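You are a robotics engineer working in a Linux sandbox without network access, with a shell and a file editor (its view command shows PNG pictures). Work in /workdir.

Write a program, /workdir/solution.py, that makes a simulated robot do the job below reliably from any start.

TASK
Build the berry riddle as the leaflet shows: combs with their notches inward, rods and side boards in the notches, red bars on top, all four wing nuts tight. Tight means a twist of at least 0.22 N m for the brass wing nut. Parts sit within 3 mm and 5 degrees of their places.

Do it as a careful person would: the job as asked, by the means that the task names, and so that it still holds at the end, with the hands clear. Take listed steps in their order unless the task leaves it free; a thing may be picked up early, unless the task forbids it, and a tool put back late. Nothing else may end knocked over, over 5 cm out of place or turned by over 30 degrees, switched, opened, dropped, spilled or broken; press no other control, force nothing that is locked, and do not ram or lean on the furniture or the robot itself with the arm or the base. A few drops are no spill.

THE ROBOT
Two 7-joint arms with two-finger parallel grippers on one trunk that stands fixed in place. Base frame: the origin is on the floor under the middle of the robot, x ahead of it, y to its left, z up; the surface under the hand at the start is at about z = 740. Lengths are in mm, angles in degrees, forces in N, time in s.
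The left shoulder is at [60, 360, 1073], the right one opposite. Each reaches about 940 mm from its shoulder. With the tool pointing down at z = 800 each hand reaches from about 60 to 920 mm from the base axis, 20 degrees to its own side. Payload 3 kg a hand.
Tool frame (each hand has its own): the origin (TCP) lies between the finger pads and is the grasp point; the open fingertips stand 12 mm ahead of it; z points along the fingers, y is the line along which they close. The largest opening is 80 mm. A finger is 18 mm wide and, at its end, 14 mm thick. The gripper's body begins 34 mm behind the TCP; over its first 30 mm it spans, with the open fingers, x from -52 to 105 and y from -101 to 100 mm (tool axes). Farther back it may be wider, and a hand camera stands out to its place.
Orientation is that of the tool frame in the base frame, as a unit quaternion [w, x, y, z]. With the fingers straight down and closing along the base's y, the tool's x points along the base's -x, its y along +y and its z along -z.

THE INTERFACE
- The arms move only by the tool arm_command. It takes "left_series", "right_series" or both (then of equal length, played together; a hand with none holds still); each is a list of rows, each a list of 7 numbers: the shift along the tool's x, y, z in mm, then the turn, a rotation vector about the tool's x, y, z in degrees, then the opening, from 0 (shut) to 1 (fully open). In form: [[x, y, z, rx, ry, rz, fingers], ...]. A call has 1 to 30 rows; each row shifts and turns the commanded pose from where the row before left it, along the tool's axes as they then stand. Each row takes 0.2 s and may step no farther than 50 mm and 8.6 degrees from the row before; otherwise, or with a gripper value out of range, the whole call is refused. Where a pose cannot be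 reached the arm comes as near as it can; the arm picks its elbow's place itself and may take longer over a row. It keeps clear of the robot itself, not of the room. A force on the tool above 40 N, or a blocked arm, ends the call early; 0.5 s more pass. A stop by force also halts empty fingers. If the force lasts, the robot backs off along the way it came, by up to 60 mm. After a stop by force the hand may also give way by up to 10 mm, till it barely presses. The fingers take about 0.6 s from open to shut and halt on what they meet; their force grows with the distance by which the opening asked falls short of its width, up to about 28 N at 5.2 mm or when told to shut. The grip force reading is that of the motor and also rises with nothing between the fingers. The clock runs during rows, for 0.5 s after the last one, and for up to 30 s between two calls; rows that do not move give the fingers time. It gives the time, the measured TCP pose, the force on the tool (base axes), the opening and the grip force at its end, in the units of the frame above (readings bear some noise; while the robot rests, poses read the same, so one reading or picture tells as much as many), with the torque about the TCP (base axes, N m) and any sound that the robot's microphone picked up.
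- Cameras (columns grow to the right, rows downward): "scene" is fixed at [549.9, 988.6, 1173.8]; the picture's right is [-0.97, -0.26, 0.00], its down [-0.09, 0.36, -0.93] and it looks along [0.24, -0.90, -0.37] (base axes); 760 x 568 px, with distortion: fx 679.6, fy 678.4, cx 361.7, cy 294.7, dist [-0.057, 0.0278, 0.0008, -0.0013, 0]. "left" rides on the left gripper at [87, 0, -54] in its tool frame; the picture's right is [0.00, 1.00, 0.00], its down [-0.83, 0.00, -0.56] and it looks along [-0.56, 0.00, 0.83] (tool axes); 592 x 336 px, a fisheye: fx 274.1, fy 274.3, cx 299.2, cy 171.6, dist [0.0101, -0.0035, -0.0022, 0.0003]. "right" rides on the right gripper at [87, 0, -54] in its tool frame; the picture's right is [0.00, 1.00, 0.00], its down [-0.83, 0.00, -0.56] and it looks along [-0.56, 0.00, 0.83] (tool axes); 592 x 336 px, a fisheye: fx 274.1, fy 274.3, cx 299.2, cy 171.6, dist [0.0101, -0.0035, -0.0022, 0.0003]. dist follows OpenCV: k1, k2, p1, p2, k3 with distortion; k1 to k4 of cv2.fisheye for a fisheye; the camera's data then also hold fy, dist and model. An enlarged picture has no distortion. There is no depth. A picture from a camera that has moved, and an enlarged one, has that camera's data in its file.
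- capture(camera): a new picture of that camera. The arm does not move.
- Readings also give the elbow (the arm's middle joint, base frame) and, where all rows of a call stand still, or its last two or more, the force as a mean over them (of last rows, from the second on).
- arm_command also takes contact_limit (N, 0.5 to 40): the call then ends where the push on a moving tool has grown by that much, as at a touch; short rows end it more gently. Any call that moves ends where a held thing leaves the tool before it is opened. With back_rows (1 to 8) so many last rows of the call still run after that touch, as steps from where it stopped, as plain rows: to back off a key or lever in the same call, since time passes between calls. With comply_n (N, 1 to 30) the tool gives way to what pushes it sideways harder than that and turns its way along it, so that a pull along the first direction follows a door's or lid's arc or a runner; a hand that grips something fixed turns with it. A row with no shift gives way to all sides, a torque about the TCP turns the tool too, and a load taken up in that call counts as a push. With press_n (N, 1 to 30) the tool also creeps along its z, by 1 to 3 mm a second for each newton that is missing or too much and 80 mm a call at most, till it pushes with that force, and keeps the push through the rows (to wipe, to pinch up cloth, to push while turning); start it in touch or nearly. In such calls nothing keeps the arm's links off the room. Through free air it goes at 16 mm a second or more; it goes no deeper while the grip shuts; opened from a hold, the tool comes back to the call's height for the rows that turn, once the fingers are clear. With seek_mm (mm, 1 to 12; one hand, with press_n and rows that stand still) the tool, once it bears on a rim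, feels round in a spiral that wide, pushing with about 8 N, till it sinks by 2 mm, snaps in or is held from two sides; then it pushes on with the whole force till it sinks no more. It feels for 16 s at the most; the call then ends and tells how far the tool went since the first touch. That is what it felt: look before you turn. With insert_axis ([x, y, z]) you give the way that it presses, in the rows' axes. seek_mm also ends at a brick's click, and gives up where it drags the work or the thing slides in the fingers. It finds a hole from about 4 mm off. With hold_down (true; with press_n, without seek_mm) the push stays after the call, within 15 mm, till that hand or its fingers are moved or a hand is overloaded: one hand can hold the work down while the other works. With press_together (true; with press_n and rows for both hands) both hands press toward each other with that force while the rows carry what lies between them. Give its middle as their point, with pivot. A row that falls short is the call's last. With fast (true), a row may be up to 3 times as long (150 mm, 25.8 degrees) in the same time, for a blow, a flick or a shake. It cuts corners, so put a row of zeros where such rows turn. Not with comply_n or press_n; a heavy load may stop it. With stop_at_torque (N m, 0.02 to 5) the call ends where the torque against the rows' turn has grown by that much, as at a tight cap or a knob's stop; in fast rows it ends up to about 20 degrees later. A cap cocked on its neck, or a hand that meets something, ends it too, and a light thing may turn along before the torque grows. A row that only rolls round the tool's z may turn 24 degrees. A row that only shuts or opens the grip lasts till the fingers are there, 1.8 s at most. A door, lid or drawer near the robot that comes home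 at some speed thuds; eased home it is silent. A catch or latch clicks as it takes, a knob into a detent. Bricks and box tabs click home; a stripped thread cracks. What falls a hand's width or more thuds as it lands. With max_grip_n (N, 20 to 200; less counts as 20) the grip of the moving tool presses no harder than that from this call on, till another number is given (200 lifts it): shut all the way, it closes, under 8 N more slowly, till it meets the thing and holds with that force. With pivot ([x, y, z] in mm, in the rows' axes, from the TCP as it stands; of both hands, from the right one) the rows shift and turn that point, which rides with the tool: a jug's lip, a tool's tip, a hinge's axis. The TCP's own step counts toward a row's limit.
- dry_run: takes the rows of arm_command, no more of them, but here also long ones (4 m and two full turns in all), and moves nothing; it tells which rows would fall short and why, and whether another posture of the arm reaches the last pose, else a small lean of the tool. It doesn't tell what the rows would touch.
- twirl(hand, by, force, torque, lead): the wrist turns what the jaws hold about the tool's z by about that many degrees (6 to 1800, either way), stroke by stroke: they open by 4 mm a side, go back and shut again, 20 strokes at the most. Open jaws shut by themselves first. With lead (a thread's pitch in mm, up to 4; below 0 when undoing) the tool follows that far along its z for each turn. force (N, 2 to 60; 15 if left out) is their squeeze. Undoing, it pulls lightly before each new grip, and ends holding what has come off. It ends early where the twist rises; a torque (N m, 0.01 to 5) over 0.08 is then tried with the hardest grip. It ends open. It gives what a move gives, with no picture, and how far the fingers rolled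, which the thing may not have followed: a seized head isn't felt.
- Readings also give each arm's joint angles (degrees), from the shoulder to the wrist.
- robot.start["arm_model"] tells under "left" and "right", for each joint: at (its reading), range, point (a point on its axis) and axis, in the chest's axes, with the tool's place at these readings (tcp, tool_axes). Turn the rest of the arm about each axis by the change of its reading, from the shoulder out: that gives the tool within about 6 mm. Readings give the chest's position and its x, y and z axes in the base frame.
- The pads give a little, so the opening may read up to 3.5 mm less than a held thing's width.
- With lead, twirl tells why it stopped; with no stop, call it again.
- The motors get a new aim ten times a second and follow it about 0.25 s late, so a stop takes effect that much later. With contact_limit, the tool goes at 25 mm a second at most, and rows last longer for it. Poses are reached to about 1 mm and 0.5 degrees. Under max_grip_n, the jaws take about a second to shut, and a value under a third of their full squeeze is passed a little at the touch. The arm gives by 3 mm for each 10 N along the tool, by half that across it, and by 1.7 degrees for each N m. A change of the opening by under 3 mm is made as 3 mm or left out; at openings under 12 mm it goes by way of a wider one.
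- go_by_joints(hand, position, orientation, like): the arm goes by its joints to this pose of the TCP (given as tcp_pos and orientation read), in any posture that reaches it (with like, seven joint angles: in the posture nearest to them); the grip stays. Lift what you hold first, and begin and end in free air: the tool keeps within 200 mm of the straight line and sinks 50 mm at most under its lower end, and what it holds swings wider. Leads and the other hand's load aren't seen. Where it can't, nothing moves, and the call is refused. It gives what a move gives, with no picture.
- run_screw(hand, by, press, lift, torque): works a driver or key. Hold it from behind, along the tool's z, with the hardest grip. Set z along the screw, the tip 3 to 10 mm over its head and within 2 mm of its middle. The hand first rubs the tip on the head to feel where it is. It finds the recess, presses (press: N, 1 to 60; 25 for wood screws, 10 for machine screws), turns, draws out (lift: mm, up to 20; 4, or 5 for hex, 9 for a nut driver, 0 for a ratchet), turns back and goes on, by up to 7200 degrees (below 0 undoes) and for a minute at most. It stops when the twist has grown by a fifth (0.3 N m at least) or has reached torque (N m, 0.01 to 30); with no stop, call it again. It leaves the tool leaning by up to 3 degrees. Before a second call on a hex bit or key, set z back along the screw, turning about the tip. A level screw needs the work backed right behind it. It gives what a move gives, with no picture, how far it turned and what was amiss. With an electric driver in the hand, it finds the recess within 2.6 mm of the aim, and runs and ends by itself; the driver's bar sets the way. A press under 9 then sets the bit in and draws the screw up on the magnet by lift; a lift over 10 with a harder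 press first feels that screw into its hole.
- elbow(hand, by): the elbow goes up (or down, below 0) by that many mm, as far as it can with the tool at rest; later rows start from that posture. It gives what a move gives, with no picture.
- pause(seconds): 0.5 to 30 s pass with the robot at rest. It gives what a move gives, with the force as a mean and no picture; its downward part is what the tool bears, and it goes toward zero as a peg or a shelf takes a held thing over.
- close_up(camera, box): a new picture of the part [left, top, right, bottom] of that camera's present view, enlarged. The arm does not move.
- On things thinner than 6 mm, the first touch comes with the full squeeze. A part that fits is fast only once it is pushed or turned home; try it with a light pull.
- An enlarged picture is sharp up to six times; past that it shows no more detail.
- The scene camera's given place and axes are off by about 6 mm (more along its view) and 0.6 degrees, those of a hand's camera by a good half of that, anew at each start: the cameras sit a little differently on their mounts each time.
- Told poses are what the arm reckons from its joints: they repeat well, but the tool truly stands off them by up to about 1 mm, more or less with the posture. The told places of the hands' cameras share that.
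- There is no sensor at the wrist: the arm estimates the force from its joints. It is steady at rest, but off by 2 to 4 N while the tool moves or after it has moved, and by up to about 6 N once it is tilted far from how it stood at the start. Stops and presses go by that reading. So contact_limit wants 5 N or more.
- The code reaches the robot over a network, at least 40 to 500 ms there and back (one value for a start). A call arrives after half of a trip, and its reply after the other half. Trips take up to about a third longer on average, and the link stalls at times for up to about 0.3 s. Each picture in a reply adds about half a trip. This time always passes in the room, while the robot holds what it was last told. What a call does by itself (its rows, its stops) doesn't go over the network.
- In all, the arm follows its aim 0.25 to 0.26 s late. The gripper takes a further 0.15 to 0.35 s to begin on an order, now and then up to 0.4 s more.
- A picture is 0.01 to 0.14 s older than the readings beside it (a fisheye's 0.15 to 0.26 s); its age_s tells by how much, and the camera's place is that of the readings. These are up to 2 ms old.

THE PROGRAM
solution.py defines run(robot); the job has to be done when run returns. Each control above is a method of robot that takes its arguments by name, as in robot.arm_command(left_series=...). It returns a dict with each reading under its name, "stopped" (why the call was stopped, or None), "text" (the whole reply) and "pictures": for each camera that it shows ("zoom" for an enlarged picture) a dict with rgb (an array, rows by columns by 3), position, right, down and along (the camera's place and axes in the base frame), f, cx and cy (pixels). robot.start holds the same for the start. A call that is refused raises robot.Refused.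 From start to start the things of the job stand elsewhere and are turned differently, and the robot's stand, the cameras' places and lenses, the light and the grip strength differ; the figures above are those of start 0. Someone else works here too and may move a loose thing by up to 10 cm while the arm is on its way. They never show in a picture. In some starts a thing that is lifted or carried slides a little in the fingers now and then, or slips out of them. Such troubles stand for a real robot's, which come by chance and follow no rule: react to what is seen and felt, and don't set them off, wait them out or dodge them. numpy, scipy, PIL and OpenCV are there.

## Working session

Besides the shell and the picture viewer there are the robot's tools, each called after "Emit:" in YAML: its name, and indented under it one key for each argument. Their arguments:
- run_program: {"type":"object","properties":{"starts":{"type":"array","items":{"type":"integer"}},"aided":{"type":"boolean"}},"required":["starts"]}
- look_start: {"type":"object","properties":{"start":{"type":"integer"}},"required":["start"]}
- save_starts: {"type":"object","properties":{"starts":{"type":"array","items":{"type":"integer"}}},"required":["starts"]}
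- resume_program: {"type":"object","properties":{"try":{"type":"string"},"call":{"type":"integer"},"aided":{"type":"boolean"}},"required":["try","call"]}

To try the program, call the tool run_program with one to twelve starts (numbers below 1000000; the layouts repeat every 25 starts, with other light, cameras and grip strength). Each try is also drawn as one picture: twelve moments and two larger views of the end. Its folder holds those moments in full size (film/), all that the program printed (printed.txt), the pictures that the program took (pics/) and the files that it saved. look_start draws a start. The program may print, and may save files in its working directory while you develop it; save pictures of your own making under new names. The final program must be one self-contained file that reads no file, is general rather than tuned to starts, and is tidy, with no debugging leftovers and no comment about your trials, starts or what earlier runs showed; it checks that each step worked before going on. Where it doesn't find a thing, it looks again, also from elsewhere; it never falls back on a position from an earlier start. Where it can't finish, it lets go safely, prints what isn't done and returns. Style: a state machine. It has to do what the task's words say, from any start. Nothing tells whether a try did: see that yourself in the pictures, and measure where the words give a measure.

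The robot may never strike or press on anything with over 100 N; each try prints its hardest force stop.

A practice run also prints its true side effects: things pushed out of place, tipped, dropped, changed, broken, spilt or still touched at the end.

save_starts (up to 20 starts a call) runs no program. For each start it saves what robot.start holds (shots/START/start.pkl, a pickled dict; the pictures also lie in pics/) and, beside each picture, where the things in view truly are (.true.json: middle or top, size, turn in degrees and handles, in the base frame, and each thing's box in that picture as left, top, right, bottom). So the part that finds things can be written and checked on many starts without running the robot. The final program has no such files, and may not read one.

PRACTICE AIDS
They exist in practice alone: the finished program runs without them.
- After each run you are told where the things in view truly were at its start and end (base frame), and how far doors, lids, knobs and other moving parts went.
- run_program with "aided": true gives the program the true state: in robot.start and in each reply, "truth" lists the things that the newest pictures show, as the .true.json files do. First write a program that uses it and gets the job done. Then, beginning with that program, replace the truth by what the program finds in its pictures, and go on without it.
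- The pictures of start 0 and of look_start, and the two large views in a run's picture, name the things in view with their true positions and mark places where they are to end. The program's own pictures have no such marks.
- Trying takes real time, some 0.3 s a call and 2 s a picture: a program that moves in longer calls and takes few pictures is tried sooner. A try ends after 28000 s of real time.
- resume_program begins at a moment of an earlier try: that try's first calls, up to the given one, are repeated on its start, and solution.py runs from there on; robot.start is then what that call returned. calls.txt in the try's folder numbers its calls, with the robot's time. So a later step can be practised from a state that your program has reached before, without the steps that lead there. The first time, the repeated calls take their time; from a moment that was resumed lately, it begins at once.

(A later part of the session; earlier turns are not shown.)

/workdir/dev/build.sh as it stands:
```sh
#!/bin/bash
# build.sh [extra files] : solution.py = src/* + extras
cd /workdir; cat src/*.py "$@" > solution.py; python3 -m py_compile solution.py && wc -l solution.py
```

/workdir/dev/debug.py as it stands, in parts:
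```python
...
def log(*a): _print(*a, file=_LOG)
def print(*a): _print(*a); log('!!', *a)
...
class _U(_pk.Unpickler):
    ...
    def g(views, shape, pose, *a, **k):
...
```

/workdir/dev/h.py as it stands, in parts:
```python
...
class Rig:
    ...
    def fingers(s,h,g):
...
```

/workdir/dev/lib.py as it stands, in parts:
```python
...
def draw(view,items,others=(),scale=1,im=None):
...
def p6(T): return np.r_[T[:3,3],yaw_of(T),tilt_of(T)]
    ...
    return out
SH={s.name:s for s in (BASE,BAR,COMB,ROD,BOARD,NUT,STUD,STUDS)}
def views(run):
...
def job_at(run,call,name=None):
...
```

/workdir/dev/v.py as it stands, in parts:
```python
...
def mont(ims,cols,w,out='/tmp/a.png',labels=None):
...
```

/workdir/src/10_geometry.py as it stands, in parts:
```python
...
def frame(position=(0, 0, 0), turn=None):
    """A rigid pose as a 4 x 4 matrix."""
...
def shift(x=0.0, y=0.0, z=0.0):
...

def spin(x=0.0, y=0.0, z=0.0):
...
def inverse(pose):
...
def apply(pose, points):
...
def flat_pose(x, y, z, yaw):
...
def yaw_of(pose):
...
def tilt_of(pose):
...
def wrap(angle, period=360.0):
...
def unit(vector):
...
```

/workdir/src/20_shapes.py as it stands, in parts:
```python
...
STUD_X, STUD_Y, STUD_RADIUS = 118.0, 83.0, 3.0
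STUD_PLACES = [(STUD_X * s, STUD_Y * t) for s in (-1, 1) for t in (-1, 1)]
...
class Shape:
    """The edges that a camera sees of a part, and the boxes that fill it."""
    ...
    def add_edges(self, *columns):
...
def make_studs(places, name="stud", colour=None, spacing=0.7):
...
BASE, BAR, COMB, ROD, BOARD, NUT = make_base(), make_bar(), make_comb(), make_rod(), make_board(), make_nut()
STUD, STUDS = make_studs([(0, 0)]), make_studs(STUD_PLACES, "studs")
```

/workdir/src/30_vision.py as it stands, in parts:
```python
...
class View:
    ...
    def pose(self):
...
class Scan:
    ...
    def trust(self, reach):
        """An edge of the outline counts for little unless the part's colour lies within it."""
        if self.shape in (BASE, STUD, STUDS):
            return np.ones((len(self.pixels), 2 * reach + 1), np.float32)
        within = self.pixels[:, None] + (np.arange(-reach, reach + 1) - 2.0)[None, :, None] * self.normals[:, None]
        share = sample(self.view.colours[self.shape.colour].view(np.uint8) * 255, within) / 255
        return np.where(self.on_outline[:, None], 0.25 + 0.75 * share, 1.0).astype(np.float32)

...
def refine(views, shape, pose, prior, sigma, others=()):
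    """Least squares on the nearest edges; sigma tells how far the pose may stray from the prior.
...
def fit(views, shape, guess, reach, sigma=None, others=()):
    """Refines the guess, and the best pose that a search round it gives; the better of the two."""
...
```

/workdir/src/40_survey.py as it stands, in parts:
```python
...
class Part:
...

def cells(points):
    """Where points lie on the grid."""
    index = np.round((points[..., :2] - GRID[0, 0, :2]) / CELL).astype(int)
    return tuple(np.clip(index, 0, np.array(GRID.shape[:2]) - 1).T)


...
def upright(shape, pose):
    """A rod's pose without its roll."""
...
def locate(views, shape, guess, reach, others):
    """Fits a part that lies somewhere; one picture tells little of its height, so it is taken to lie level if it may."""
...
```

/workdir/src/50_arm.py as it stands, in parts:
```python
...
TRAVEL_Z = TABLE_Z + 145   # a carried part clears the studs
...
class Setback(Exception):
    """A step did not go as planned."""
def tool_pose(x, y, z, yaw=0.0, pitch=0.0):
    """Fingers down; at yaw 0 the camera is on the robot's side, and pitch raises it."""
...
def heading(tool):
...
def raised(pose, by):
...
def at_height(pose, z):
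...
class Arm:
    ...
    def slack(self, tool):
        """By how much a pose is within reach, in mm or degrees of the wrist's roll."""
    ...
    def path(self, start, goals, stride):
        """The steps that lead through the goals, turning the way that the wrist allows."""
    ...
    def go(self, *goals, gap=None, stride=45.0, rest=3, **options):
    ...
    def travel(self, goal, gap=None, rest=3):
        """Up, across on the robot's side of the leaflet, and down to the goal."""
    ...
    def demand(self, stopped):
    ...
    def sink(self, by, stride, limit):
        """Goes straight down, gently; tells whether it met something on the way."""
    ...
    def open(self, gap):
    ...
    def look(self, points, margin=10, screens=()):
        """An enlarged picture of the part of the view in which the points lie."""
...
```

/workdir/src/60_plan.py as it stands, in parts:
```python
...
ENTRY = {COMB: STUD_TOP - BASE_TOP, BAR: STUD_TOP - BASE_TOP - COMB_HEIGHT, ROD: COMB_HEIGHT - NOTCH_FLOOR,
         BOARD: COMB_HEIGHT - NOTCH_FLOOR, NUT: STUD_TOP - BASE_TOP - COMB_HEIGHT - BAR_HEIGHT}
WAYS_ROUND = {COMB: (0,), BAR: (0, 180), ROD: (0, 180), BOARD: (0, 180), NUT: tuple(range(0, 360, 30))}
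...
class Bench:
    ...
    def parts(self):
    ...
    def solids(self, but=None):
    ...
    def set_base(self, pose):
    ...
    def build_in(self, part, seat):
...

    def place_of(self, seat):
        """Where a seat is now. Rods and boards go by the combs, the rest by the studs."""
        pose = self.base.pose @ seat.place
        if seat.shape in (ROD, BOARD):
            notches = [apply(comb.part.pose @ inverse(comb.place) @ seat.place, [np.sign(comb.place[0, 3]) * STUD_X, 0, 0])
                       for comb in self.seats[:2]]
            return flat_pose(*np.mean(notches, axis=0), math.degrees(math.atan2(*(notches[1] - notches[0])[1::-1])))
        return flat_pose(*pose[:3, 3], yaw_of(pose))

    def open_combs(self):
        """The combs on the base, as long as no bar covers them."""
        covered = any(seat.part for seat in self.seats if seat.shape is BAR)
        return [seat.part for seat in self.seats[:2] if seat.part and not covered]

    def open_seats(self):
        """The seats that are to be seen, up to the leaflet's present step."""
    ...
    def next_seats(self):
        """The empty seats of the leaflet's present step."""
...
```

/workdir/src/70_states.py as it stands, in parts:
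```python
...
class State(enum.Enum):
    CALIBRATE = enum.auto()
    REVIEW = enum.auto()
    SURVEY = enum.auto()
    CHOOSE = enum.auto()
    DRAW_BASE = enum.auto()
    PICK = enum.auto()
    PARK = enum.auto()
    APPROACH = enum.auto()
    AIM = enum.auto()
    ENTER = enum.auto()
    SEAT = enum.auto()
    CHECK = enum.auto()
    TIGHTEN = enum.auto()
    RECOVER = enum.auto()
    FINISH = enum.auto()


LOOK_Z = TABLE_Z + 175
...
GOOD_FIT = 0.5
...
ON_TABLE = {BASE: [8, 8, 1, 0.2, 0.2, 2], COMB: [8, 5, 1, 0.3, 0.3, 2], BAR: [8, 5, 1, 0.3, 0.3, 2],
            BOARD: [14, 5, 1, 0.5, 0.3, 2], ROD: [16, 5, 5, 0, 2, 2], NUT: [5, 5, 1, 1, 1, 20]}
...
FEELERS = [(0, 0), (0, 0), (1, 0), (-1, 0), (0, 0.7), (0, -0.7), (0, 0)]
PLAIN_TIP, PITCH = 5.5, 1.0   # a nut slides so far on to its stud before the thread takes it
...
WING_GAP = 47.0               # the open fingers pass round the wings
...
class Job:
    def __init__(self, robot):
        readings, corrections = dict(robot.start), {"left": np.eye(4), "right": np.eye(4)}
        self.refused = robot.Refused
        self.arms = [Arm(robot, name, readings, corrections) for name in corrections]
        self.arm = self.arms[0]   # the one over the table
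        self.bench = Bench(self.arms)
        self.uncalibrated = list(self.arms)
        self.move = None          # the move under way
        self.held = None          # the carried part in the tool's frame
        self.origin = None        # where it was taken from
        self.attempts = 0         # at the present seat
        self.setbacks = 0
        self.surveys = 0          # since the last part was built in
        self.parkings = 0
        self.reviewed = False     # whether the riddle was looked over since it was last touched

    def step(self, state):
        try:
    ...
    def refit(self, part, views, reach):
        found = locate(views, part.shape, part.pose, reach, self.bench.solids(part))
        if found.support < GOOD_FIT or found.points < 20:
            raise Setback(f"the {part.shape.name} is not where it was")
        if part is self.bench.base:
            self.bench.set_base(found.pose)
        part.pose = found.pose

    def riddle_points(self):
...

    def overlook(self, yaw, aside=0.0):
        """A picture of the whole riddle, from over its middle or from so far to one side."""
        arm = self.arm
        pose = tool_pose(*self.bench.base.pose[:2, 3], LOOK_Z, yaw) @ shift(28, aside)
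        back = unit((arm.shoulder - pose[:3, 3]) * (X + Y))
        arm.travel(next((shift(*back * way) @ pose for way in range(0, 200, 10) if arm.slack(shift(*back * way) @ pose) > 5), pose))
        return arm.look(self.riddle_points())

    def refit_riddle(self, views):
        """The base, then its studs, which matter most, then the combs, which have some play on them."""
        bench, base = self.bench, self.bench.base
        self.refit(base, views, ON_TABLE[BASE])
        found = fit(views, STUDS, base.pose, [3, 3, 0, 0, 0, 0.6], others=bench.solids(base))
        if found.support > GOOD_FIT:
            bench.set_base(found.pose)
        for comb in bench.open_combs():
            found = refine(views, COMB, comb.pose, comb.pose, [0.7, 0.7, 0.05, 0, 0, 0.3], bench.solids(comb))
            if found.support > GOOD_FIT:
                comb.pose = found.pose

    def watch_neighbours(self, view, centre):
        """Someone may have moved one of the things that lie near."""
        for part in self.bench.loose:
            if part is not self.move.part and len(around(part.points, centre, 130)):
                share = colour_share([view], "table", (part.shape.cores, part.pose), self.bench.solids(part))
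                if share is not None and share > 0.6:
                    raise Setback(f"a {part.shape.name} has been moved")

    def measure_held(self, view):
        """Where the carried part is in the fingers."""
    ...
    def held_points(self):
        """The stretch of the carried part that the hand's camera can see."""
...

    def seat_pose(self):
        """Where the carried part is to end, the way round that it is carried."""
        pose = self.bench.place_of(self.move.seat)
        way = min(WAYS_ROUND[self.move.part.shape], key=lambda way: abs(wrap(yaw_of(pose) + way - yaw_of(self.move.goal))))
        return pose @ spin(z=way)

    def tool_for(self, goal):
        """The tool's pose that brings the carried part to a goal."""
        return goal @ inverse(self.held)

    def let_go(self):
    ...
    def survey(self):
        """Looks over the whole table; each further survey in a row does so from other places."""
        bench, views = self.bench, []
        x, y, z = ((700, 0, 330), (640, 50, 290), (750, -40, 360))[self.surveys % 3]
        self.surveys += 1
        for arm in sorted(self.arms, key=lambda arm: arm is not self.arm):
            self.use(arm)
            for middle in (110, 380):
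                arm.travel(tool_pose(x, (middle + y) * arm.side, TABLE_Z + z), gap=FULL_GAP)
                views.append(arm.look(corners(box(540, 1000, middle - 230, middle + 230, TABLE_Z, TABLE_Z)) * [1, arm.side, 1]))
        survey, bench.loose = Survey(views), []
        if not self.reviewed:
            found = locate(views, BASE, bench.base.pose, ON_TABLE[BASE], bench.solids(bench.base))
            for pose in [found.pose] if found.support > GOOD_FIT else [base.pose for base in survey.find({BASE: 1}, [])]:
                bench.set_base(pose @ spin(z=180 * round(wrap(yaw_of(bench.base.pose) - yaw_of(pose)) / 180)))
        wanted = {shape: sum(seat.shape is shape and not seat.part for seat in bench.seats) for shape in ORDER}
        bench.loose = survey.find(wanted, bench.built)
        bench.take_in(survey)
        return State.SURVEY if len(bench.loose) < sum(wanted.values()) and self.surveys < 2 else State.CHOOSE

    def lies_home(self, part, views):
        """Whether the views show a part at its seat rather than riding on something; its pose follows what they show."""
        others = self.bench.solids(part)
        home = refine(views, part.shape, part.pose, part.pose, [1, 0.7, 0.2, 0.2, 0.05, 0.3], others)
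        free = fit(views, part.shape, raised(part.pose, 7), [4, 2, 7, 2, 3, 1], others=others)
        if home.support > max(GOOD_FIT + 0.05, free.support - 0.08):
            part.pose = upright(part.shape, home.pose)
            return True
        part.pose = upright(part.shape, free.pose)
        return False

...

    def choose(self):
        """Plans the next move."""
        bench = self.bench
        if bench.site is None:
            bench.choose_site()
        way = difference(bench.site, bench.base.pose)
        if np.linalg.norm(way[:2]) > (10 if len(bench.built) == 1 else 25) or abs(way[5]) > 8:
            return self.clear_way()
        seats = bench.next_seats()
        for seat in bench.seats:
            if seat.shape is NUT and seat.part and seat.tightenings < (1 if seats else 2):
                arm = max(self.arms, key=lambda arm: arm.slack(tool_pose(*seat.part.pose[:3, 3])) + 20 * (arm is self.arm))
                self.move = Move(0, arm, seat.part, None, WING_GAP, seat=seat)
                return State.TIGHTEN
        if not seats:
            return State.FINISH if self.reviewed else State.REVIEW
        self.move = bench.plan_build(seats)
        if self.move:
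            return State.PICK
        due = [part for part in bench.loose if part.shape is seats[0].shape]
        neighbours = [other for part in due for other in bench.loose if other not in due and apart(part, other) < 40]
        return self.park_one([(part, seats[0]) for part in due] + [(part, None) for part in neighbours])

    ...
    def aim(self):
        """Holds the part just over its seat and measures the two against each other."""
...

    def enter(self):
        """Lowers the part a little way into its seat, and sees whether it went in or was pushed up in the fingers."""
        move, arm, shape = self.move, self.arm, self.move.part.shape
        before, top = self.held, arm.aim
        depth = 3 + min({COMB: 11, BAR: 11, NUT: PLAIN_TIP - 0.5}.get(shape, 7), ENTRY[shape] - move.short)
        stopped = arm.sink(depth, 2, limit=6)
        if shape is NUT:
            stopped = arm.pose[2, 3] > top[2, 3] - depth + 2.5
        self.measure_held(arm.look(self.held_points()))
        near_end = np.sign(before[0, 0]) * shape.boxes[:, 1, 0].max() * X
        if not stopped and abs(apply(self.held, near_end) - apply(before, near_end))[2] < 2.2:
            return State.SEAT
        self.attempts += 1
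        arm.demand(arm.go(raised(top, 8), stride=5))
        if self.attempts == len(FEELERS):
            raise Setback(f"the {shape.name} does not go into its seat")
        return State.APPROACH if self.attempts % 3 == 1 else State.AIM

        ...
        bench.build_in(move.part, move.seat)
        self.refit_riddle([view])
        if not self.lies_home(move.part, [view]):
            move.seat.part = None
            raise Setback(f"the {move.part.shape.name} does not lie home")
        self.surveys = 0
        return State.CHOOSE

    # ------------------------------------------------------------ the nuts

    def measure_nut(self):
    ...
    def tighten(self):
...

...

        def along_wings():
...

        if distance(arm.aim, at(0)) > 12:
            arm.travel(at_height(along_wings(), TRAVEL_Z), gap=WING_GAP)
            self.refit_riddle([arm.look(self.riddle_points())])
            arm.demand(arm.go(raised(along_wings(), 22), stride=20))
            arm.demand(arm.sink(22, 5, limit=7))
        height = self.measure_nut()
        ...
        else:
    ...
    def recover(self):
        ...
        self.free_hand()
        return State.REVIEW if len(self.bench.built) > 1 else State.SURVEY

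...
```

View /tmp/a.png

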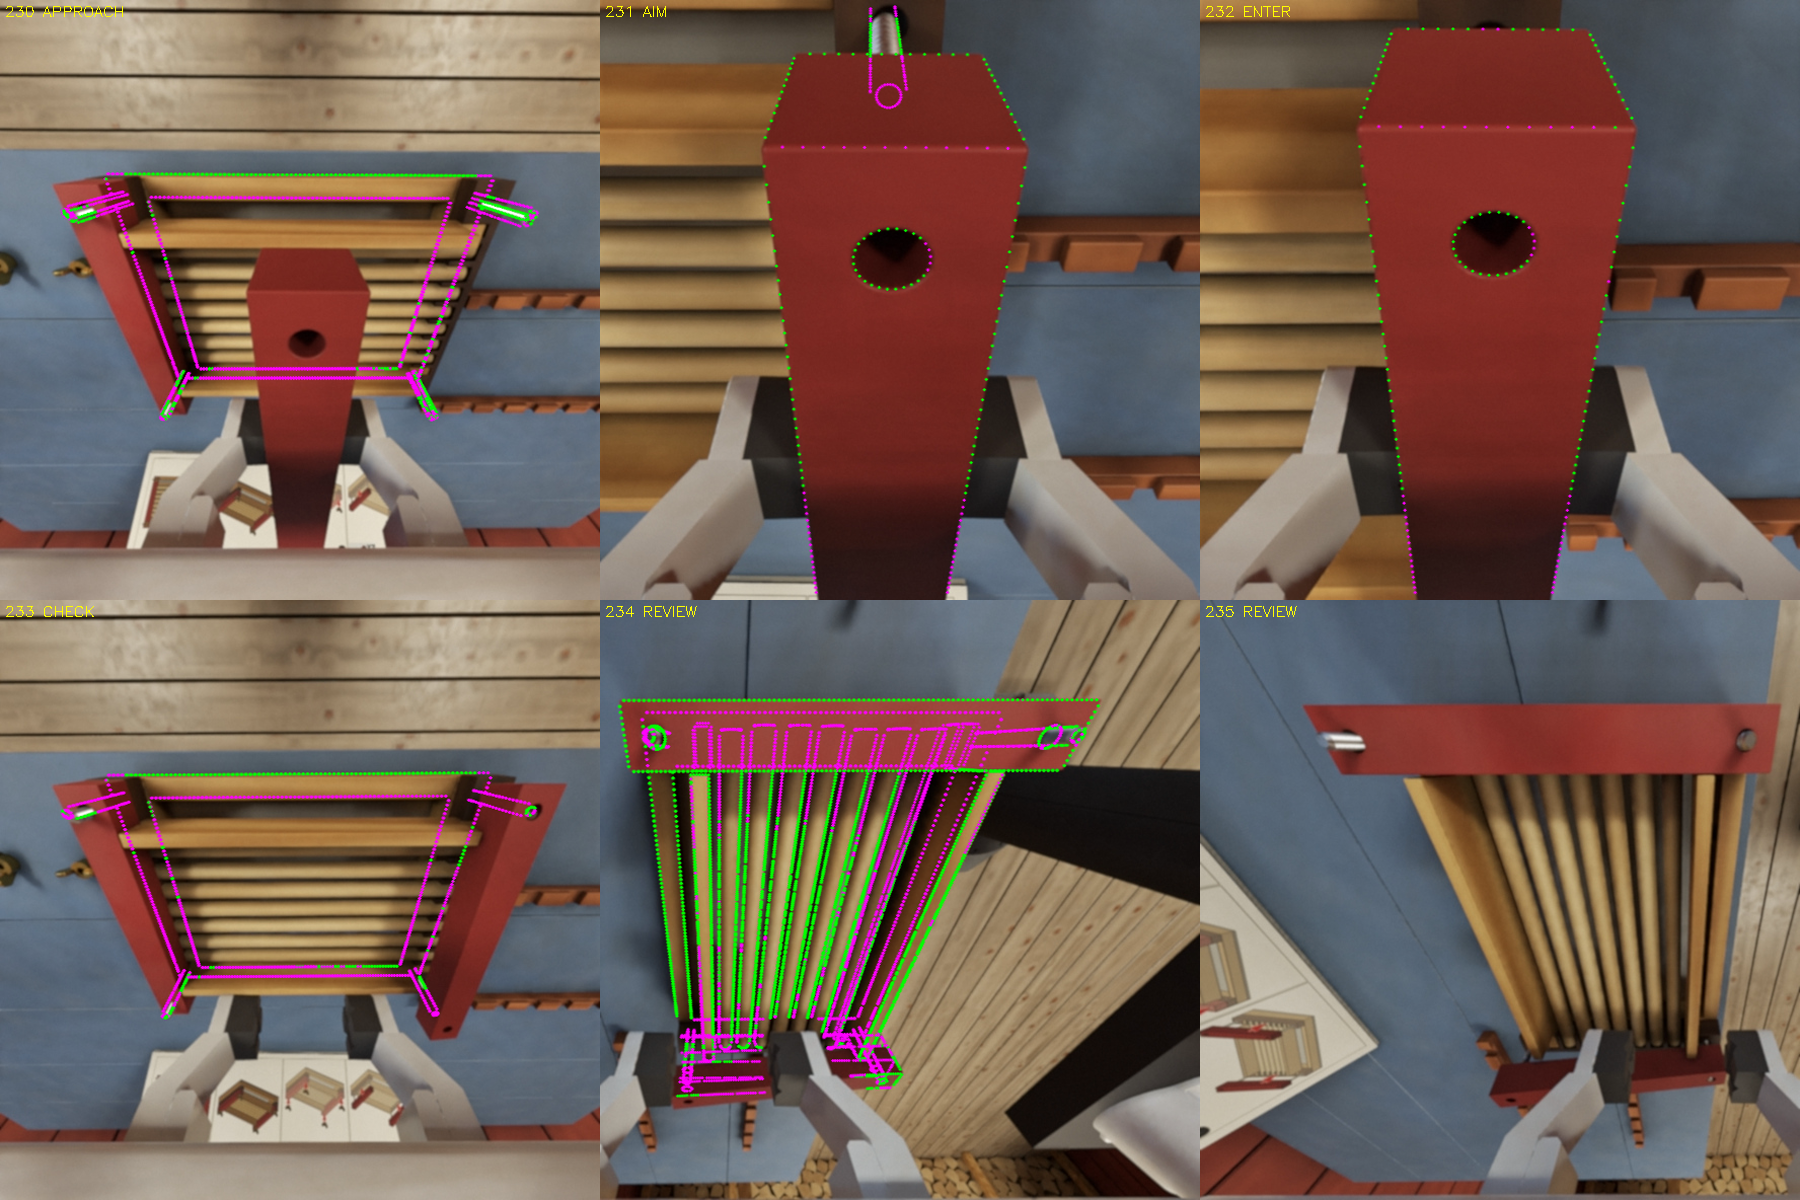

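```bash
cd /workdir; for r in 013_start3 014_start3; do echo == $r; grep -n -B14 -m2 '^!!' runs/$r/log.txt | cut -c1-170; done; cat runs/013_start3/printed.txt | head -20
```

```text
== 013_start3
46-CHOOSE c69 t165 r118
47-PICK c69 t165 r145 right board at [612.82 -31.37 740.    84.5    0.  ] to [ 590. -364.  740.   90.    0.] grasp [-38.    0.   33.5] gap 20 short 0
48-    fit v25 board s0.99 n167 [ 1.22 -0.13 -0.63 -0.08  0.17  0.04]
49-    fit v26 board s0.98 n161 [ 0.29  0.07 -0.44  0.01 -0.01 -0.01]
50-    align [0.99 0.88 0.5  0.02 0.07 0.12] -> [0.99 0.88 0.5  0.02 0.07 0.12] 0
51-    sink 25.5 [ 0.83  0.29 -0.06  0.02  0.07  0.12] F [1.1 1.3 0.3]
52-    grip 0.0 -> 7.8
53-    fit v27 board s0.90 n83 [ 0.4   0.14 -1.12  0.07  0.09 -0.05]
54-PARK c80 t210 r161
55-    fit v28 board s0.97 n89 [-0.11 -0.04 -0.7   0.    0.51 -0.03]
56-    sink 45.4 [-0.09  0.53  0.06  0.07  0.21  0.29] F [0.6 1.  1.4]
57-    grip 16.8 -> 16.7
58-    fit v29 board s0.97 n167 [-0.96  0.28 -0.34 -0.02  0.09 -0.27]
59-CHOOSE c88 t222 r168
60:!! no way is found to fetch a comb
--
268-    sink 45.4 [-0.58  0.61  0.11 -0.02  0.16 -0.02] F [-0.1  1.3  2.3]
269-    grip 19.8 -> 19.8
270-    fit v89 rod s1.00 n148 [-0.2  -0.51  1.05  0.   -0.84 -0.03]
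271-CHOOSE c285 t591 r415
272-PICK c285 t591 r416 left rod at [760.51 439.8  747.05  89.97   0.84] to [760. 440. 746.  90.   0.] grasp [-38.    0.    8.5] gap 24 short 0
273-    fit v90 rod s1.00 n146 [-0.1  -0.07  0.18  0.   -0.12  0.  ]
274-    fit v91 rod s0.97 n110 [-0.02 -0.1  -0.9   0.    0.76  0.01]
275-    align [-0.37  0.31  0.2  -0.32  0.12 -0.1 ] -> [-0.37  0.31  0.2  -0.32  0.12 -0.1 ] 0
276-    sink 43.0 [-0.27  0.61  0.16 -0.32  0.12 -0.1 ] F [1.  1.  0.9]
277-    grip 0.0 -> 10.8
278-    fit v92 rod s0.92 n49 [-0.31 -0.56 -0.94 -0.    0.06 -0.06]
279-PARK c295 t605 r423
280-    fit v93 rod s0.92 n49 [ 0.   -0.03 -0.07  0.   -0.02  0.02]
281-    stop c298 stopped in row 4 (left hand): the held thing left the tool; the commanded pose is now the measured one
282:!! PARK: the left hand was stopped: stopped in row 4 (left hand): the held thing left the tool; the commanded pose is now the measured one
== 014_start3
228-    refine v69 comb s0.94 n134 [ 0.62  0.11 -0.09  0.   -0.01 -0.12]
229-    refine v69 comb s0.38 n166 [ 0.33  0.35 -0.1  -0.   -0.01  0.08]
230-    refine v69 rod s0.98 n215 [ 0.34  0.12 -0.    0.   -0.01  0.27]
231-    fit v69 rod s0.97 n209 [ 0.64 -0.14  1.41  0.   -1.99 -0.1 ]
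232-CHOOSE c235 t479 r317
233-PICK c235 t479 r317 left rod at [769.84 347.12 758.02  -0.24   0.  ] to [658.82  -0.81 786.   -90.14   0.  ] grasp [-38.    0.    8.2] gap 24 short 0
234-    fit v70 rod s1.00 n307 [-0.59 -0.44  0.7   0.    0.16 -0.05]
235-    refine v70 rod s1.00 n307 [ 0.05  0.    0.    0.   -0.   -0.  ]
236-    fit v71 rod s1.00 n265 [-0.06  0.27  0.75 -0.   -0.21  0.03]
237-    refine v71 rod s1.00 n265 [ 0.05  0.02  0.   -0.   -0.    0.  ]
238-    align [ 3.08 -3.16  0.5   0.23  0.34  0.66] -> [ 0.69 -0.65 -0.7   0.34  0.34 -0.26] 1
239-    sink 31.8 [ 3.09 -3.25  0.4   0.34  0.34  0.27] F [-0.5  0.3  2.9]
240-    grip 0.0 -> 10.8
241-    stop c245 stopped in row 5 (left hand): the held thing left the tool; the commanded pose is now the measured one
242:!! PICK: the left hand was stopped: stopped in row 5 (left hand): the held thing left the tool; the commanded pose is now the measured one
--
397-    refine v108 comb s0.77 n99 [-0.28  0.27  0.25 -0.   -0.   -0.  ]
398-    align [-0.82  0.44  1.48  0.01 -0.06 -0.02] -> [ 0.18 -0.25  0.57  0.01 -0.06 -0.02] 2
399-ENTER c365 t701 r469
400-    sink 3.5 [-0.98  0.81  0.85  0.01 -0.06 -0.05] F [-0.3 -0.1  1.5]
401-    fit v109 rod s1.00 n138 [-0.    0.03  0.14 -0.   -0.   -0.04]
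402-SEAT c367 t703 r471
403-    grip 19.8 -> 19.8
404-CHECK c369 t706 r473
405-    fit v110 base s0.92 n354 [ 0.88  0.51 -0.36 -0.1  -0.19 -0.14]
406-    refine v110 base s0.90 n349 [-0.28 -0.01 -0.   -0.   -0.   -0.01]
407-    refine v110 comb s0.79 n93 [ 0.11  0.09 -0.    0.    0.    0.01]
408-    refine v110 comb s0.91 n361 [-0.04 -0.03 -0.06 -0.    0.   -0.02]
409-    refine v110 rod s0.77 n164 [ 0.12  0.03 -0.01  0.    0.01 -0.2 ]
410-    fit v110 rod s0.88 n191 [  0.51   2.93 -11.    -0.    -5.12  -1.48]
411:!! CHECK: the rod does not lie home
no way is found to fetch a comb
PARK: the left hand was stopped: stopped in row 4 (left hand): the held thing left the tool; the commanded pose is now the measured one
```

```bash
cd /workdir; python3 - <<'EOF'
p='src/40_survey.py'; s=open(p).read()
s=s.replace('''def cells(points):''','''def joined(parts):
    """Parts that sit squarely on the first of them, as one shape in its frame."""
    shape = Shape("riddle", None, 0)
    for part in parts:
        place = inverse(parts[0].pose) @ part.pose
        place[:3, :3] = place[:3, :3].round()
        edges, rounds = part.shape.edges @ place[:3, :3].T, part.shape.rounds
        shape.add_edges(edges[:, 0] + place[:3, 3], *edges[:, 1:].transpose(1, 0, 2))
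        shape.rounds = np.r_[shape.rounds, np.c_[apply(place, rounds[:, :3]), rounds[:, 3:6] @ place[:3, :3].T, rounds[:, 6]]]
        shape.cores = np.r_[shape.cores, np.sort(apply(place, part.shape.cores), axis=1)]
    return shape


def cells(points):''')
open(p,'w').write(s)
p='src/30_vision.py'; s=open(p).read()
s=s.replace("if self.shape in (BASE, STUD, STUDS):","if self.shape is BASE or not self.shape.colour:")
open(p,'w').write(s)
EOF
cat > /tmp/t.py <<'EOF'
from lib import *
import time
V=views('020'); J=job_at('020',741-1,'FINISH')
for v in V.values(): v.corrections=J.arms[0].corrections
ims=[]
for i,v in V.items():
    if v.state not in('APPROACH','CHECK','REVIEW') or (v.state=='REVIEW' and i>160): continue
    P=[Part(SH[n],p) for n,p in v.parts]; base=P[0]
    built=[p for p in P if abs(p.pose[2,3]-786)<15 and p.pose[2,3]>765 and p.shape is not NUT and tilt_of(p.pose)<2]
    rest=[p for p in P[1:] if p not in built and p.pose[2,3]<765]
    oth=[p.solid for p in rest]+([(SH[v.part].boxes,v.tool@v.held)] if v.held is not None else [])
    t=time.time(); S=joined([base]+built); g=flat_pose(681,2.5,740,90)
    f=locate([v],S,g@shift(1.5,-2)@spin(z=0.5),[8,8,1,.2,.2,2],oth); t=time.time()-t
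    st=fit([v],STUDS,f.pose,[3,3,0,0,0,.6],others=oth+[p.solid for p in built])
    print(i,v.state,v.hand,v.part,len(built),'%.2f n%d'%(f.support,f.points),p6(f.pose)[:4],'old',p6(base.pose)[[0,1,3]],'studs %.2f'%st.support,p6(st.pose)[[0,1,3]],'%.1fs'%t)
    if i in(129,143,230): ims.append(draw(v,[(S,f.pose)],oth))
mont(ims,3,600)
EOF
./py /tmp/t.py
```

```text
46 APPROACH right comb 0 0.79 n529 [680.97   2.91 739.99  90.05] old [680.92   2.59  89.95] studs 0.73 [680.9    3.06  90.01] 0.6s
49 CHECK right comb 1 0.72 n744 [679.62   2.82 740.01  90.03] old [681.09   2.76  90.01] studs 0.59 [679.08   3.36  90.03] 0.5s
53 APPROACH right comb 1 0.89 n847 [681.49   3.39 740.02  90.2 ] old [681.11   2.72  90.07] studs 0.84 [681.31   2.94  90.18] 0.5s
56 CHECK right comb 2 0.87 n1136 [681.54   3.01 740.    90.23] old [681.31   2.96  90.19] studs 0.81 [681.56   2.93  90.26] 1.4s
60 APPROACH left rod 2 0.89 n912 [681.19   2.66 740.01  89.99] old [681.55   2.83  90.24] studs 0.72 [681.21   2.5   89.95] 1.1s
63 CHECK left rod 3 0.93 n1218 [681.19   2.42 739.98  89.98] old [681.44   2.56  89.95] studs 0.81 [681.19   2.42  89.89] 0.9s
67 APPROACH left rod 3 0.91 n1131 [680.99   2.59 740.    89.66] old [681.25   2.5   89.93] studs 0.77 [681.04   2.47  89.6 ] 0.9s
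70 CHECK left rod 4 0.83 n1297 [680.84   2.38 739.97  89.81] old [680.54   2.64  89.59] studs 0.71 [680.91   3.07  89.65] 1.8s
74 APPROACH left rod 4 0.88 n1179 [681.06   2.68 739.98  89.92] old [681.12   2.61  89.76] studs 0.73 [681.4    2.44  89.97] 1.8s
77 CHECK left rod 5 0.90 n1576 [681.     2.53 739.99  89.93] old [681.57   2.71  89.96] studs 0.88 [681.01   2.71  89.97] 1.9s
81 APPROACH left rod 5 0.89 n1306 [681.11   2.44 739.98  89.99] old [681.02   2.72  89.96] studs 0.74 [681.41   2.26  89.97] 1.9s
84 CHECK left rod 6 0.92 n1797 [680.94   2.32 740.    89.95] old [681.46   2.56  89.96] studs 0.81 [681.1    2.34  89.99] 2.8s
88 APPROACH left rod 6 0.92 n1551 [680.89   2.44 739.97  89.98] old [681.1    2.34  89.98] studs 0.81 [681.2    2.44  89.92] 2.2s
91 CHECK left rod 7 0.92 n2014 [681.14   2.48 739.99  89.96] old [681.45   2.5   89.92] studs 0.73 [681.04   2.6   89.78] 3.3s
95 APPROACH left rod 7 0.91 n1699 [680.97   2.38 739.98  89.96] old [681.02   2.61  89.78] studs 0.76 [681.38   2.25  89.93] 3.0s
98 CHECK left rod 8 0.85 n1611 [680.81   2.44 739.99  90.01] old [681.54   2.11  89.98] studs 0.78 [680.95   2.54  90.13] 2.4s
99 REVIEW left rod 7 0.93 n2005 [680.98   2.29 740.    90.01] old [680.94   2.51  90.14] studs 0.66 [681.05   2.3   89.77] 3.2s
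100 REVIEW left rod 7 0.89 n1896 [680.69   2.35 739.99  90.02] old [680.94   2.51  90.14] studs 0.85 [680.86   2.47  89.98] 2.9s
108 APPROACH left rod 8 0.92 n1752 [681.05   2.22 739.99  89.98] old [680.93   2.45  89.96] studs 0.69 [681.42   2.04  89.97] 2.9s
111 CHECK left rod 9 0.90 n2333 [681.06   2.23 739.99  89.95] old [681.54   1.78  89.97] studs 0.85 [680.9    2.33  89.95] 4.3s
115 APPROACH left board 9 0.90 n2007 [680.95   2.21 739.99  89.99] old [680.92   2.36  89.94] studs 0.65 [681.28   2.06  89.97] 3.1s
118 CHECK left board 10 0.89 n2475 [681.03   2.41 740.01  89.93] old [681.56   1.73  90.01] studs 0.78 [681.43   2.41  90.  ] 5.1s
122 APPROACH right board 10 0.78 n1941 [680.78   2.74 740.03  90.16] old [681.44   2.42  90.  ] studs 0.68 [681.36   2.4   90.16] 3.9s
125 CHECK right board 11 0.72 n2180 [681.1    2.57 739.98  90.2 ] old [681.49   2.05  90.15] studs 0.56 [680.42   2.39  90.22] 6.2s
129 APPROACH right bar 11 0.80 n1780 [681.34   1.93 739.98  89.98] old [680.53   2.36  90.21] studs 0.54 [681.68   2.48  89.65] 3.5s
131 REVIEW right bar 11 0.86 n2481 [681.01   2.33 739.99  90.16] old [680.53   2.36  90.21] studs 0.84 [681.16   2.58  90.05] 5.4s
132 REVIEW right bar 11 0.82 n2427 [680.98   2.5  739.98  90.15] old [680.53   2.36  90.21] studs 0.71 [680.85   2.28  90.57] 5.1s
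140 APPROACH right bar 11 0.82 n1853 [681.05   3.09 740.02  90.12] old [681.16   2.46  90.01] studs 0.62 [681.44   3.15  89.88] 3.9s
143 CHECK right bar 12 0.79 n2125 [681.21   3.21 740.01  90.06] old [680.57   2.81  90.05] studs 0.67 [681.01   3.17  90.02] 4.5s
144 REVIEW right bar 12 0.88 n2297 [681.21   3.26 740.03  90.15] old [680.57   2.81  90.05] studs 0.77 [681.22   2.33  90.  ] 4.4s
145 REVIEW right bar 12 0.84 n2178 [681.05   3.42 740.02  90.13] old [680.57   2.81  90.05] studs 0.59 [680.57   2.09  90.46] 5.5s
153 APPROACH right bar 12 0.73 n1480 [681.26   2.07 740.04  89.99] old [681.06   2.39  90.03] studs 0.60 [681.05   3.49  89.81] 3.8s
155 REVIEW right bar 12 0.89 n2317 [681.06   2.43 740.05  90.17] old [681.06   2.39  90.03] studs 0.72 [681.18   2.45  90.03] 5.7s
156 REVIEW right bar 12 0.87 n2236 [681.44   2.45 740.04  90.09] old [681.06   2.39  90.03] studs 0.72 [680.91   2.09  90.43] 4.6s
164 APPROACH right bar 12 0.80 n1664 [680.89   2.81 740.03  90.1 ] old [681.15   2.57  90.02] studs 0.70 [680.98   3.16  90.04] 3.2s
175 APPROACH right bar 12 0.75 n1529 [680.95   2.46 740.03  90.14] old [681.19   2.44  90.03] studs 0.71 [681.01   3.09  90.05] 3.2s
186 APPROACH right bar 12 0.80 n1678 [681.02   2.3  740.03  90.1 ] old [681.05   2.34  90.  ] studs 0.67 [681.27   2.55  90.09] 3.2s
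197 APPROACH right bar 12 0.78 n1584 [681.21   2.57 740.03  90.11] old [681.06   2.31  90.02] studs 0.69 [681.39   3.12  90.04] 3.1s
208 APPROACH right bar 12 0.78 n1656 [681.07   2.52 740.03  90.11] old [681.06   2.31  90.07] studs 0.67 [681.28   2.92  90.07] 3.3s
219 APPROACH right bar 12 0.78 n1592 [680.86   2.83 740.03  90.1 ] old [680.94   2.37  89.99] studs 0.68 [681.07   3.22  90.07] 3.8s
230 APPROACH right bar 12 0.76 n1560 [680.95   2.51 740.03  90.1 ] old [680.89   2.38  90.02] studs 0.71 [681.16   2.97  90.02] 3.4s
233 CHECK right bar 13 0.70 n1843 [681.43   2.45 740.01  90.11] old [680.72   2.35  89.78] studs 0.40 [681.53   3.28  89.94] 4.4s
```

```bash
cd /workdir; python3 - <<'EOF'
import re
def edit(p,*pairs):
    s=open(p).read()
    for a,b in pairs:
        assert s.count(a)==1,(p,a,s.count(a))
        s=s.replace(a,b)
    open(p,'w').write(s)
def between(p,a,b,new):
    s=open(p).read(); i=s.index(a); j=s.index(b,i); open(p,'w').write(s[:i]+new+s[j:])
open('dev/ed.py','w').write('''def edit(p,*pairs):
    p='/workdir/src/'+p; s=open(p).read()
    for a,b in pairs:
        assert s.count(a)==1,(p,a,s.count(a))
        s=s.replace(a,b)
    open(p,'w').write(s)
def between(p,a,b,new):
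    p='/workdir/src/'+p; s=open(p).read(); assert s.count(a)==1,(a,s.count(a)); i=s.index(a); j=s.index(b,i) if b else len(s); open(p,'w').write(s[:i]+new+s[j:])
''')
edit('src/40_survey.py',("        edges, rounds = part.shape.edges @ place[:3, :3].T, part.shape.rounds\n",
"        edges, rounds = part.shape.edges[::2 if part.shape is BASE else 3] @ place[:3, :3].T, part.shape.rounds[::6]\n"))
edit('src/20_shapes.py',('STUD, STUDS = make_studs([(0, 0)]), make_studs(STUD_PLACES, "studs")','STUD = make_studs([(0, 0)])'))
between('src/60_plan.py','    def place_of(self, seat):','    def open_combs','''    def place_of(self, seat, like=None):
        """Where a seat is now, turned the way round that is most like a pose. Rods and boards go by the combs."""
        pose = self.base.pose @ seat.place
        position, yaw = pose[:3, 3], yaw_of(pose)
        if seat.shape in (ROD, BOARD):
            notches = [apply(comb.part.pose @ inverse(comb.place) @ seat.place, [np.sign(comb.place[0, 3]) * STUD_X, 0, 0])
                       for comb in self.seats[:2]]
            position[:2], yaw = np.mean(notches, axis=0)[:2], math.degrees(math.atan2(*(notches[1] - notches[0])[1::-1]))
        way = 0 if like is None else min(WAYS_ROUND[seat.shape], key=lambda way: abs(wrap(yaw + way - yaw_of(like))))
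        return flat_pose(*position, yaw + way)

''')
edit('src/70_states.py',("    REVIEW = enum.auto()\n",""),
("""        if part is self.bench.base:
            self.bench.set_base(found.pose)
        part.pose = found.pose
""","""        if part is self.bench.base:
            self.bench.set_base(found.pose)
        part.pose = found.pose
"""),
("return State.FINISH if self.reviewed else State.REVIEW","return State.FINISH if self.reviewed else State.CHECK"),
("return State.REVIEW if len(self.bench.built) > 1 else State.SURVEY","self.unsure = True\n        return State.CHECK if len(self.bench.built) > 1 else State.SURVEY"),
("        self.reviewed = False     # whether the riddle was looked over since it was last touched\n",
 "        self.reviewed = False     # whether the riddle was looked over since it was last touched\n        self.unsure = False       # of where the loose parts lie\n"),
("        self.surveys += 1\n","        self.surveys, self.unsure = self.surveys + 1, False\n"),
)
between('src/70_states.py','    def overlook(self','    def watch_neighbours','''    def overlook(self, yaw, back=0.0, aside=0.0):
        """A picture of the whole riddle, from over its middle or from so far off."""
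        arm = self.arm
        pose = tool_pose(*self.bench.base.pose[:2, 3], LOOK_Z, yaw) @ shift(28 + back, aside)
        nearer = unit((arm.shoulder - pose[:3, 3]) * (X + Y))
        arm.travel(next((shift(*nearer * way) @ pose for way in range(0, 200, 10) if arm.slack(shift(*nearer * way) @ pose) > 5), pose))
        return arm.look(self.riddle_points())

    def refit_riddle(self, views, reach=1.0):
        """All that is built as one piece, then the combs, which have some play on their studs."""
        bench = self.bench
        built = [part for part in bench.built if part.shape is not NUT]
        others = [part.solid for part in bench.parts if part not in built]
        found = locate(views, joined(built), bench.base.pose, reach * np.array(ON_TABLE[BASE]), others)
        if found.support < GOOD_FIT or found.points < 100:
            raise Setback("the riddle is not where it was")
        bench.set_base(found.pose)
        for comb in bench.open_combs():
            found = refine(views, COMB, comb.pose, comb.pose, [0.7, 0.7, 0.02, 0, 0, 0.3], bench.solids(comb))
            if found.support > GOOD_FIT:
                comb.pose = found.pose

''')
between('src/70_states.py','    def seat_pose(self):','    def tool_for','''    def seat_pose(self):
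        """Where the carried part is to end, the way round that it is carried."""
        return self.bench.place_of(self.move.seat, self.move.goal)

''')
between('src/70_states.py','    def lies_home(self','    def choose(self)','''    def lies_home(self, part, seat, views):
        """Whether the views show a part at its seat rather than riding on something; its pose follows what they show."""
        place, others = self.bench.place_of(seat, part.pose), self.bench.solids(part)
        home = refine(views, part.shape, part.pose, place, [1, 0.7, 0.05, 0.2, 0.02, 0.3], others)
        if home.support < 0.85 and (seat.part or home.support > GOOD_FIT):
            free = fit(views, part.shape, raised(place, 7), [4, 2, 7, 2, 3, 1], others=others)
            ends = part.shape.boxes[:, 1, 0].max() * np.array([X, -X])
            if free.support > home.support + 0.08:
                if np.abs(apply(free.pose, ends) - apply(place, ends)).max() > 2.5:
                    return False
                home = free
        part.pose = upright(part.shape, home.pose)
        return home.support > GOOD_FIT

    def check(self):
        """Looks the riddle over from two sides, and notes which seats are filled."""
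        bench, yaw = self.bench, heading(self.arm.aim)
        yaw -= wrap(yaw - yaw_of(bench.base.pose), 90)
        views = [self.overlook(yaw, 30 * side, 55 * side) for side in (-1, 1)]
        self.refit_riddle(views)
        for seat in bench.open_seats():
            if seat.part or self.unsure:
                part = seat.part or Part(seat.shape, bench.place_of(seat))
                home = self.lies_home(part, seat, views)
                if seat.part and not home:
                    print(f"CHECK: a {seat.shape.name} does not lie home")
                    self.setbacks, self.unsure = self.setbacks + 1, True
                seat.part = part if home else None
        self.reviewed = True
        return State.SURVEY if self.unsure and bench.next_seats() else State.CHOOSE

''')
between('src/70_states.py','    def enter(self):','    # ------------------------------------------------------------ the nuts','''    def lower(self, depth):
        """Lowers the carried part, and tells whether it went freely or was pushed up in the fingers."""
        arm, shape, before = self.arm, self.move.part.shape, self.held
        bottom = arm.aim[2, 3] - depth
        stopped = arm.sink(depth, 2, limit=6)
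        if shape is NUT:
            stopped = arm.pose[2, 3] > bottom + 2.5
        self.measure_held(arm.look(self.held_points()))
        near_end = np.sign(before[0, 0]) * shape.boxes[:, 1, 0].max() * X
        return not stopped and abs(apply(self.held, near_end) - apply(before, near_end))[2] < 2.2

    def set_outward(self, by):
        """Combs and bars are set outward within their play, which leaves room for the rods and boards."""
        outward = unit((self.seat_pose()[:3, 3] - self.bench.base.pose[:3, 3]) * (X + Y))
        self.arm.demand(self.arm.go(shift(*outward * by) @ self.arm.aim, stride=1))

    def enter(self):
        """Lowers the part a little way into its seat; a bar has to pass the ends of the boards as well."""
        move, arm, shape = self.move, self.arm, self.move.part.shape
        top = arm.aim
        entered = self.lower(3 + min({COMB: 11, BAR: 10, NUT: PLAIN_TIP - 0.5}.get(shape, 7), ENTRY[shape] - move.short))
        if entered and shape is BAR:
            self.set_outward(1.3 + 0.3 * self.attempts)
            entered = self.lower(9)
        if entered:
            return State.SEAT
        self.attempts += 1
        arm.demand(arm.go(raised(top, 8), stride=5))
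        if self.attempts == len(FEELERS):
            raise Setback(f"the {shape.name} does not go into its seat")
        return State.APPROACH if self.attempts % 3 == 1 else State.AIM

    def seat(self):
        """Lowers the part home and lets it go."""
        move, arm, shape = self.move, self.arm, self.move.part.shape
        goal = self.seat_pose()
        if shape is COMB:
            arm.demand(arm.sink(arm.aim[2, 3] - self.tool_for(goal)[2, 3] - 2, 5, limit=10))
            self.set_outward(1.6)
        if shape is NUT:
            arm.open(WING_GAP)
            self.held, move.part.pose = None, raised(goal, ENTRY[NUT] - PLAIN_TIP)
        else:
            if not move.short:
                arm.sink(arm.aim[2, 3] - self.tool_for(goal)[2, 3] + 0.3, 4, limit=8)
            move.part.pose = goal
            self.let_go()
        self.bench.build_in(move.part, move.seat)
        self.surveys = 0
        return State.TIGHTEN if shape is NUT else State.CHECK

''')
s=open('dev/debug.py').read().replace(', STUD, STUDS)',', STUD)'); open('dev/debug.py','w').write(s)
s=open('dev/lib.py').read().replace('NUT,STUD,STUDS)}','NUT,STUD)}; SH.update(studs=STUD,riddle=BASE)'); open('dev/lib.py','w').write(s)
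EOF
cat > dev/brief.sh <<'EOF'
#!/bin/bash
# brief.sh RUN : one line per move
d=$(ls -d /workdir/runs/$1* | head -1)
grep "^[A-Z!]" $d/log.txt | sed -E 's/ +/ /g; s/\.[0-9]*//g; s/ grasp.*//' | awk '{printf "%s | ", ($1 ~ /!!|END/) ? substr($0,1,110) : ($1 ~ /PICK|DRAW/) ? $1" "$2" "$4" "$5" "$6" "$8 $9" "$10" "$11" "$12 : substr($1,1,3) $2} /CHOOSE/ {print ""}' | cut -c1-400
EOF
chmod +x dev/brief.sh
cat > dev/r.py <<'EOF'
RESUME = ('/workdir/runs/020_start1', 393, 'CHOOSE')
def patch_job(job): job.unsure = False
EOF
dev/build.sh dev/debug.py dev/r.py; sed -i 's/; st=fit.*//; /st=fit/d; s/,.studs %.2f.%st.support,p6(st.pose)\[\[0,1,3\]\]//' /tmp/t.py; ./py /tmp/t.py | tail -12
```

```text
1918 solution.py
145 REVIEW right bar 12 0.81 n711 [681.05   3.43 740.    90.12] old [680.57   2.81  90.05] 0.6s
153 APPROACH right bar 12 0.70 n537 [681.14   2.32 740.02  89.98] old [681.06   2.39  90.03] 0.5s
155 REVIEW right bar 12 0.87 n753 [681.05   2.43 740.02  90.16] old [681.06   2.39  90.03] 0.7s
156 REVIEW right bar 12 0.86 n728 [681.45   2.47 740.01  90.09] old [681.06   2.39  90.03] 0.5s
164 APPROACH right bar 12 0.78 n593 [680.83   2.81 740.01  90.08] old [681.15   2.57  90.02] 0.4s
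175 APPROACH right bar 12 0.73 n563 [680.88   2.47 740.01  90.13] old [681.19   2.44  90.03] 0.4s
186 APPROACH right bar 12 0.77 n587 [680.94   2.28 740.01  90.08] old [681.05   2.34  90.  ] 0.5s
197 APPROACH right bar 12 0.74 n561 [681.12   2.6  740.01  90.1 ] old [681.06   2.31  90.02] 0.7s
208 APPROACH right bar 12 0.76 n589 [680.98   2.55 740.01  90.08] old [681.06   2.31  90.07] 0.9s
219 APPROACH right bar 12 0.75 n576 [680.74   2.83 740.01  90.08] old [680.94   2.37  89.99] 1.0s
230 APPROACH right bar 12 0.73 n560 [680.81   2.53 740.01  90.07] old [680.89   2.38  90.02] 1.0s
233 CHECK right bar 13 0.70 n628 [681.07   2.56 740.01  90.09] old [680.72   2.35  89.78] 1.1s
```

```bash
cd /workdir; python3 - <<'EOF'
import sys; sys.path.insert(0,'dev')
from ed import *
edit('70_states.py',("""            arm.travel(at_height(along_wings(), TRAVEL_Z), gap=WING_GAP)
            self.refit_riddle([arm.look(self.riddle_points())])
            arm.demand(arm.go(raised(along_wings(), 22), stride=20))
""","""            self.refit_riddle([self.overlook(heading(along_wings()))])
            arm.travel(raised(along_wings(), 22), gap=WING_GAP)
"""),("    def refit_riddle(self, views, reach=1.0):","    def refit_riddle(self, views):"),("reach * np.array(ON_TABLE[BASE])","ON_TABLE[BASE]"))
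EOF
dev/build.sh dev/debug.py
```

```text
1915 solution.py
```

Emit:
run_program:
  starts: [2]

```text
start 2: the program ran to its end; ended at 833 s after 454 calls; force stops 0; side effects: none; picture: runs/021_start2/film.png
truly, at the start (base frame, mm): riddle base middle [854.0, -14.0, 785.0], turned -81.0 degrees; birch rod middle [770.0, 429.0, 758.0], turned 0.0 degrees; birch rod middle [770.0, 388.0, 758.0], turned 0.0 degrees; birch rod middle [770.0, 347.0, 758.0], turned 0.0 degrees; birch rod middle [770.0, 304.0, 758.0], turned 0.0 degrees; birch rod middle [770.0, 263.0, 758.0], turned 0.0 degrees; birch rod middle [770.0, 222.0, 758.0], turned 0.0 degrees; birch rod middle [770.0, 183.0, 758.0], turned 0.0 degrees; notched comb middle [811.0, -201.0, 750.0], turned -90.0 degrees; side board middle [635.0, -56.0, 759.0], turned -98.0 degrees; clamp bar middle [812.0, -296.0, 753.0], turned -89.0 degrees; notched comb middle [813.0, -244.0, 750.0], turned 92.0 degrees; side board middle [687.0, -2.0, 759.0], turned -87.0 degrees; clamp bar middle [855.0, -398.0, 753.0], turned -68.0 degrees; brass wing nut middle [667.0, -227.0, 750.0], turned -4.0 degrees; brass wing nut middle [659.0, -282.0, 750.0], turned -6.0 degrees
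truly, at the end (base frame, mm): riddle base middle [681.0, -1.0, 785.0], turned -90.0 degrees; birch rod middle [733.0, -2.0, 786.0], turned -90.0 degrees; birch rod middle [699.0, -2.0, 786.0], turned -90.0 degrees; birch rod middle [665.0, -2.0, 786.0], turned -90.0 degrees; birch rod middle [630.0, -2.0, 786.0], turned -90.0 degrees; birch rod middle [716.0, -2.0, 786.0], turned -90.0 degrees; birch rod middle [648.0, -2.0, 786.0], turned 90.0 degrees; birch rod middle [682.0, -2.0, 786.0], turned 90.0 degrees; notched comb middle [682.0, -120.0, 782.0], turned -90.0 degrees; side board middle [748.0, -1.0, 799.0], turned -90.0 degrees; clamp bar middle [680.0, -120.0, 805.0], turned -90.0 degrees; notched comb middle [682.0, 118.0, 782.0], turned 90.0 degrees; side board middle [616.0, -1.0, 799.0], turned -90.0 degrees; clamp bar middle [855.0, -398.0, 753.0], turned -68.0 degrees; brass wing nut middle [600.0, -220.0, 750.0], turned -60.0 degrees; brass wing nut middle [659.0, -282.0, 750.0], turned -6.0 degrees
CHECK: a rod does not lie home
no way is found to fetch the next part
no way is found to fetch the next part
no way is found to fetch the next part
Not done: a rod is not in its place.
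Not done: a bar is not in its place.
Not done: a nut is not in its place.
Not done: a nut is not in its place.
Not done: a nut is not in its place.
Not done: a nut is not in its place.
```

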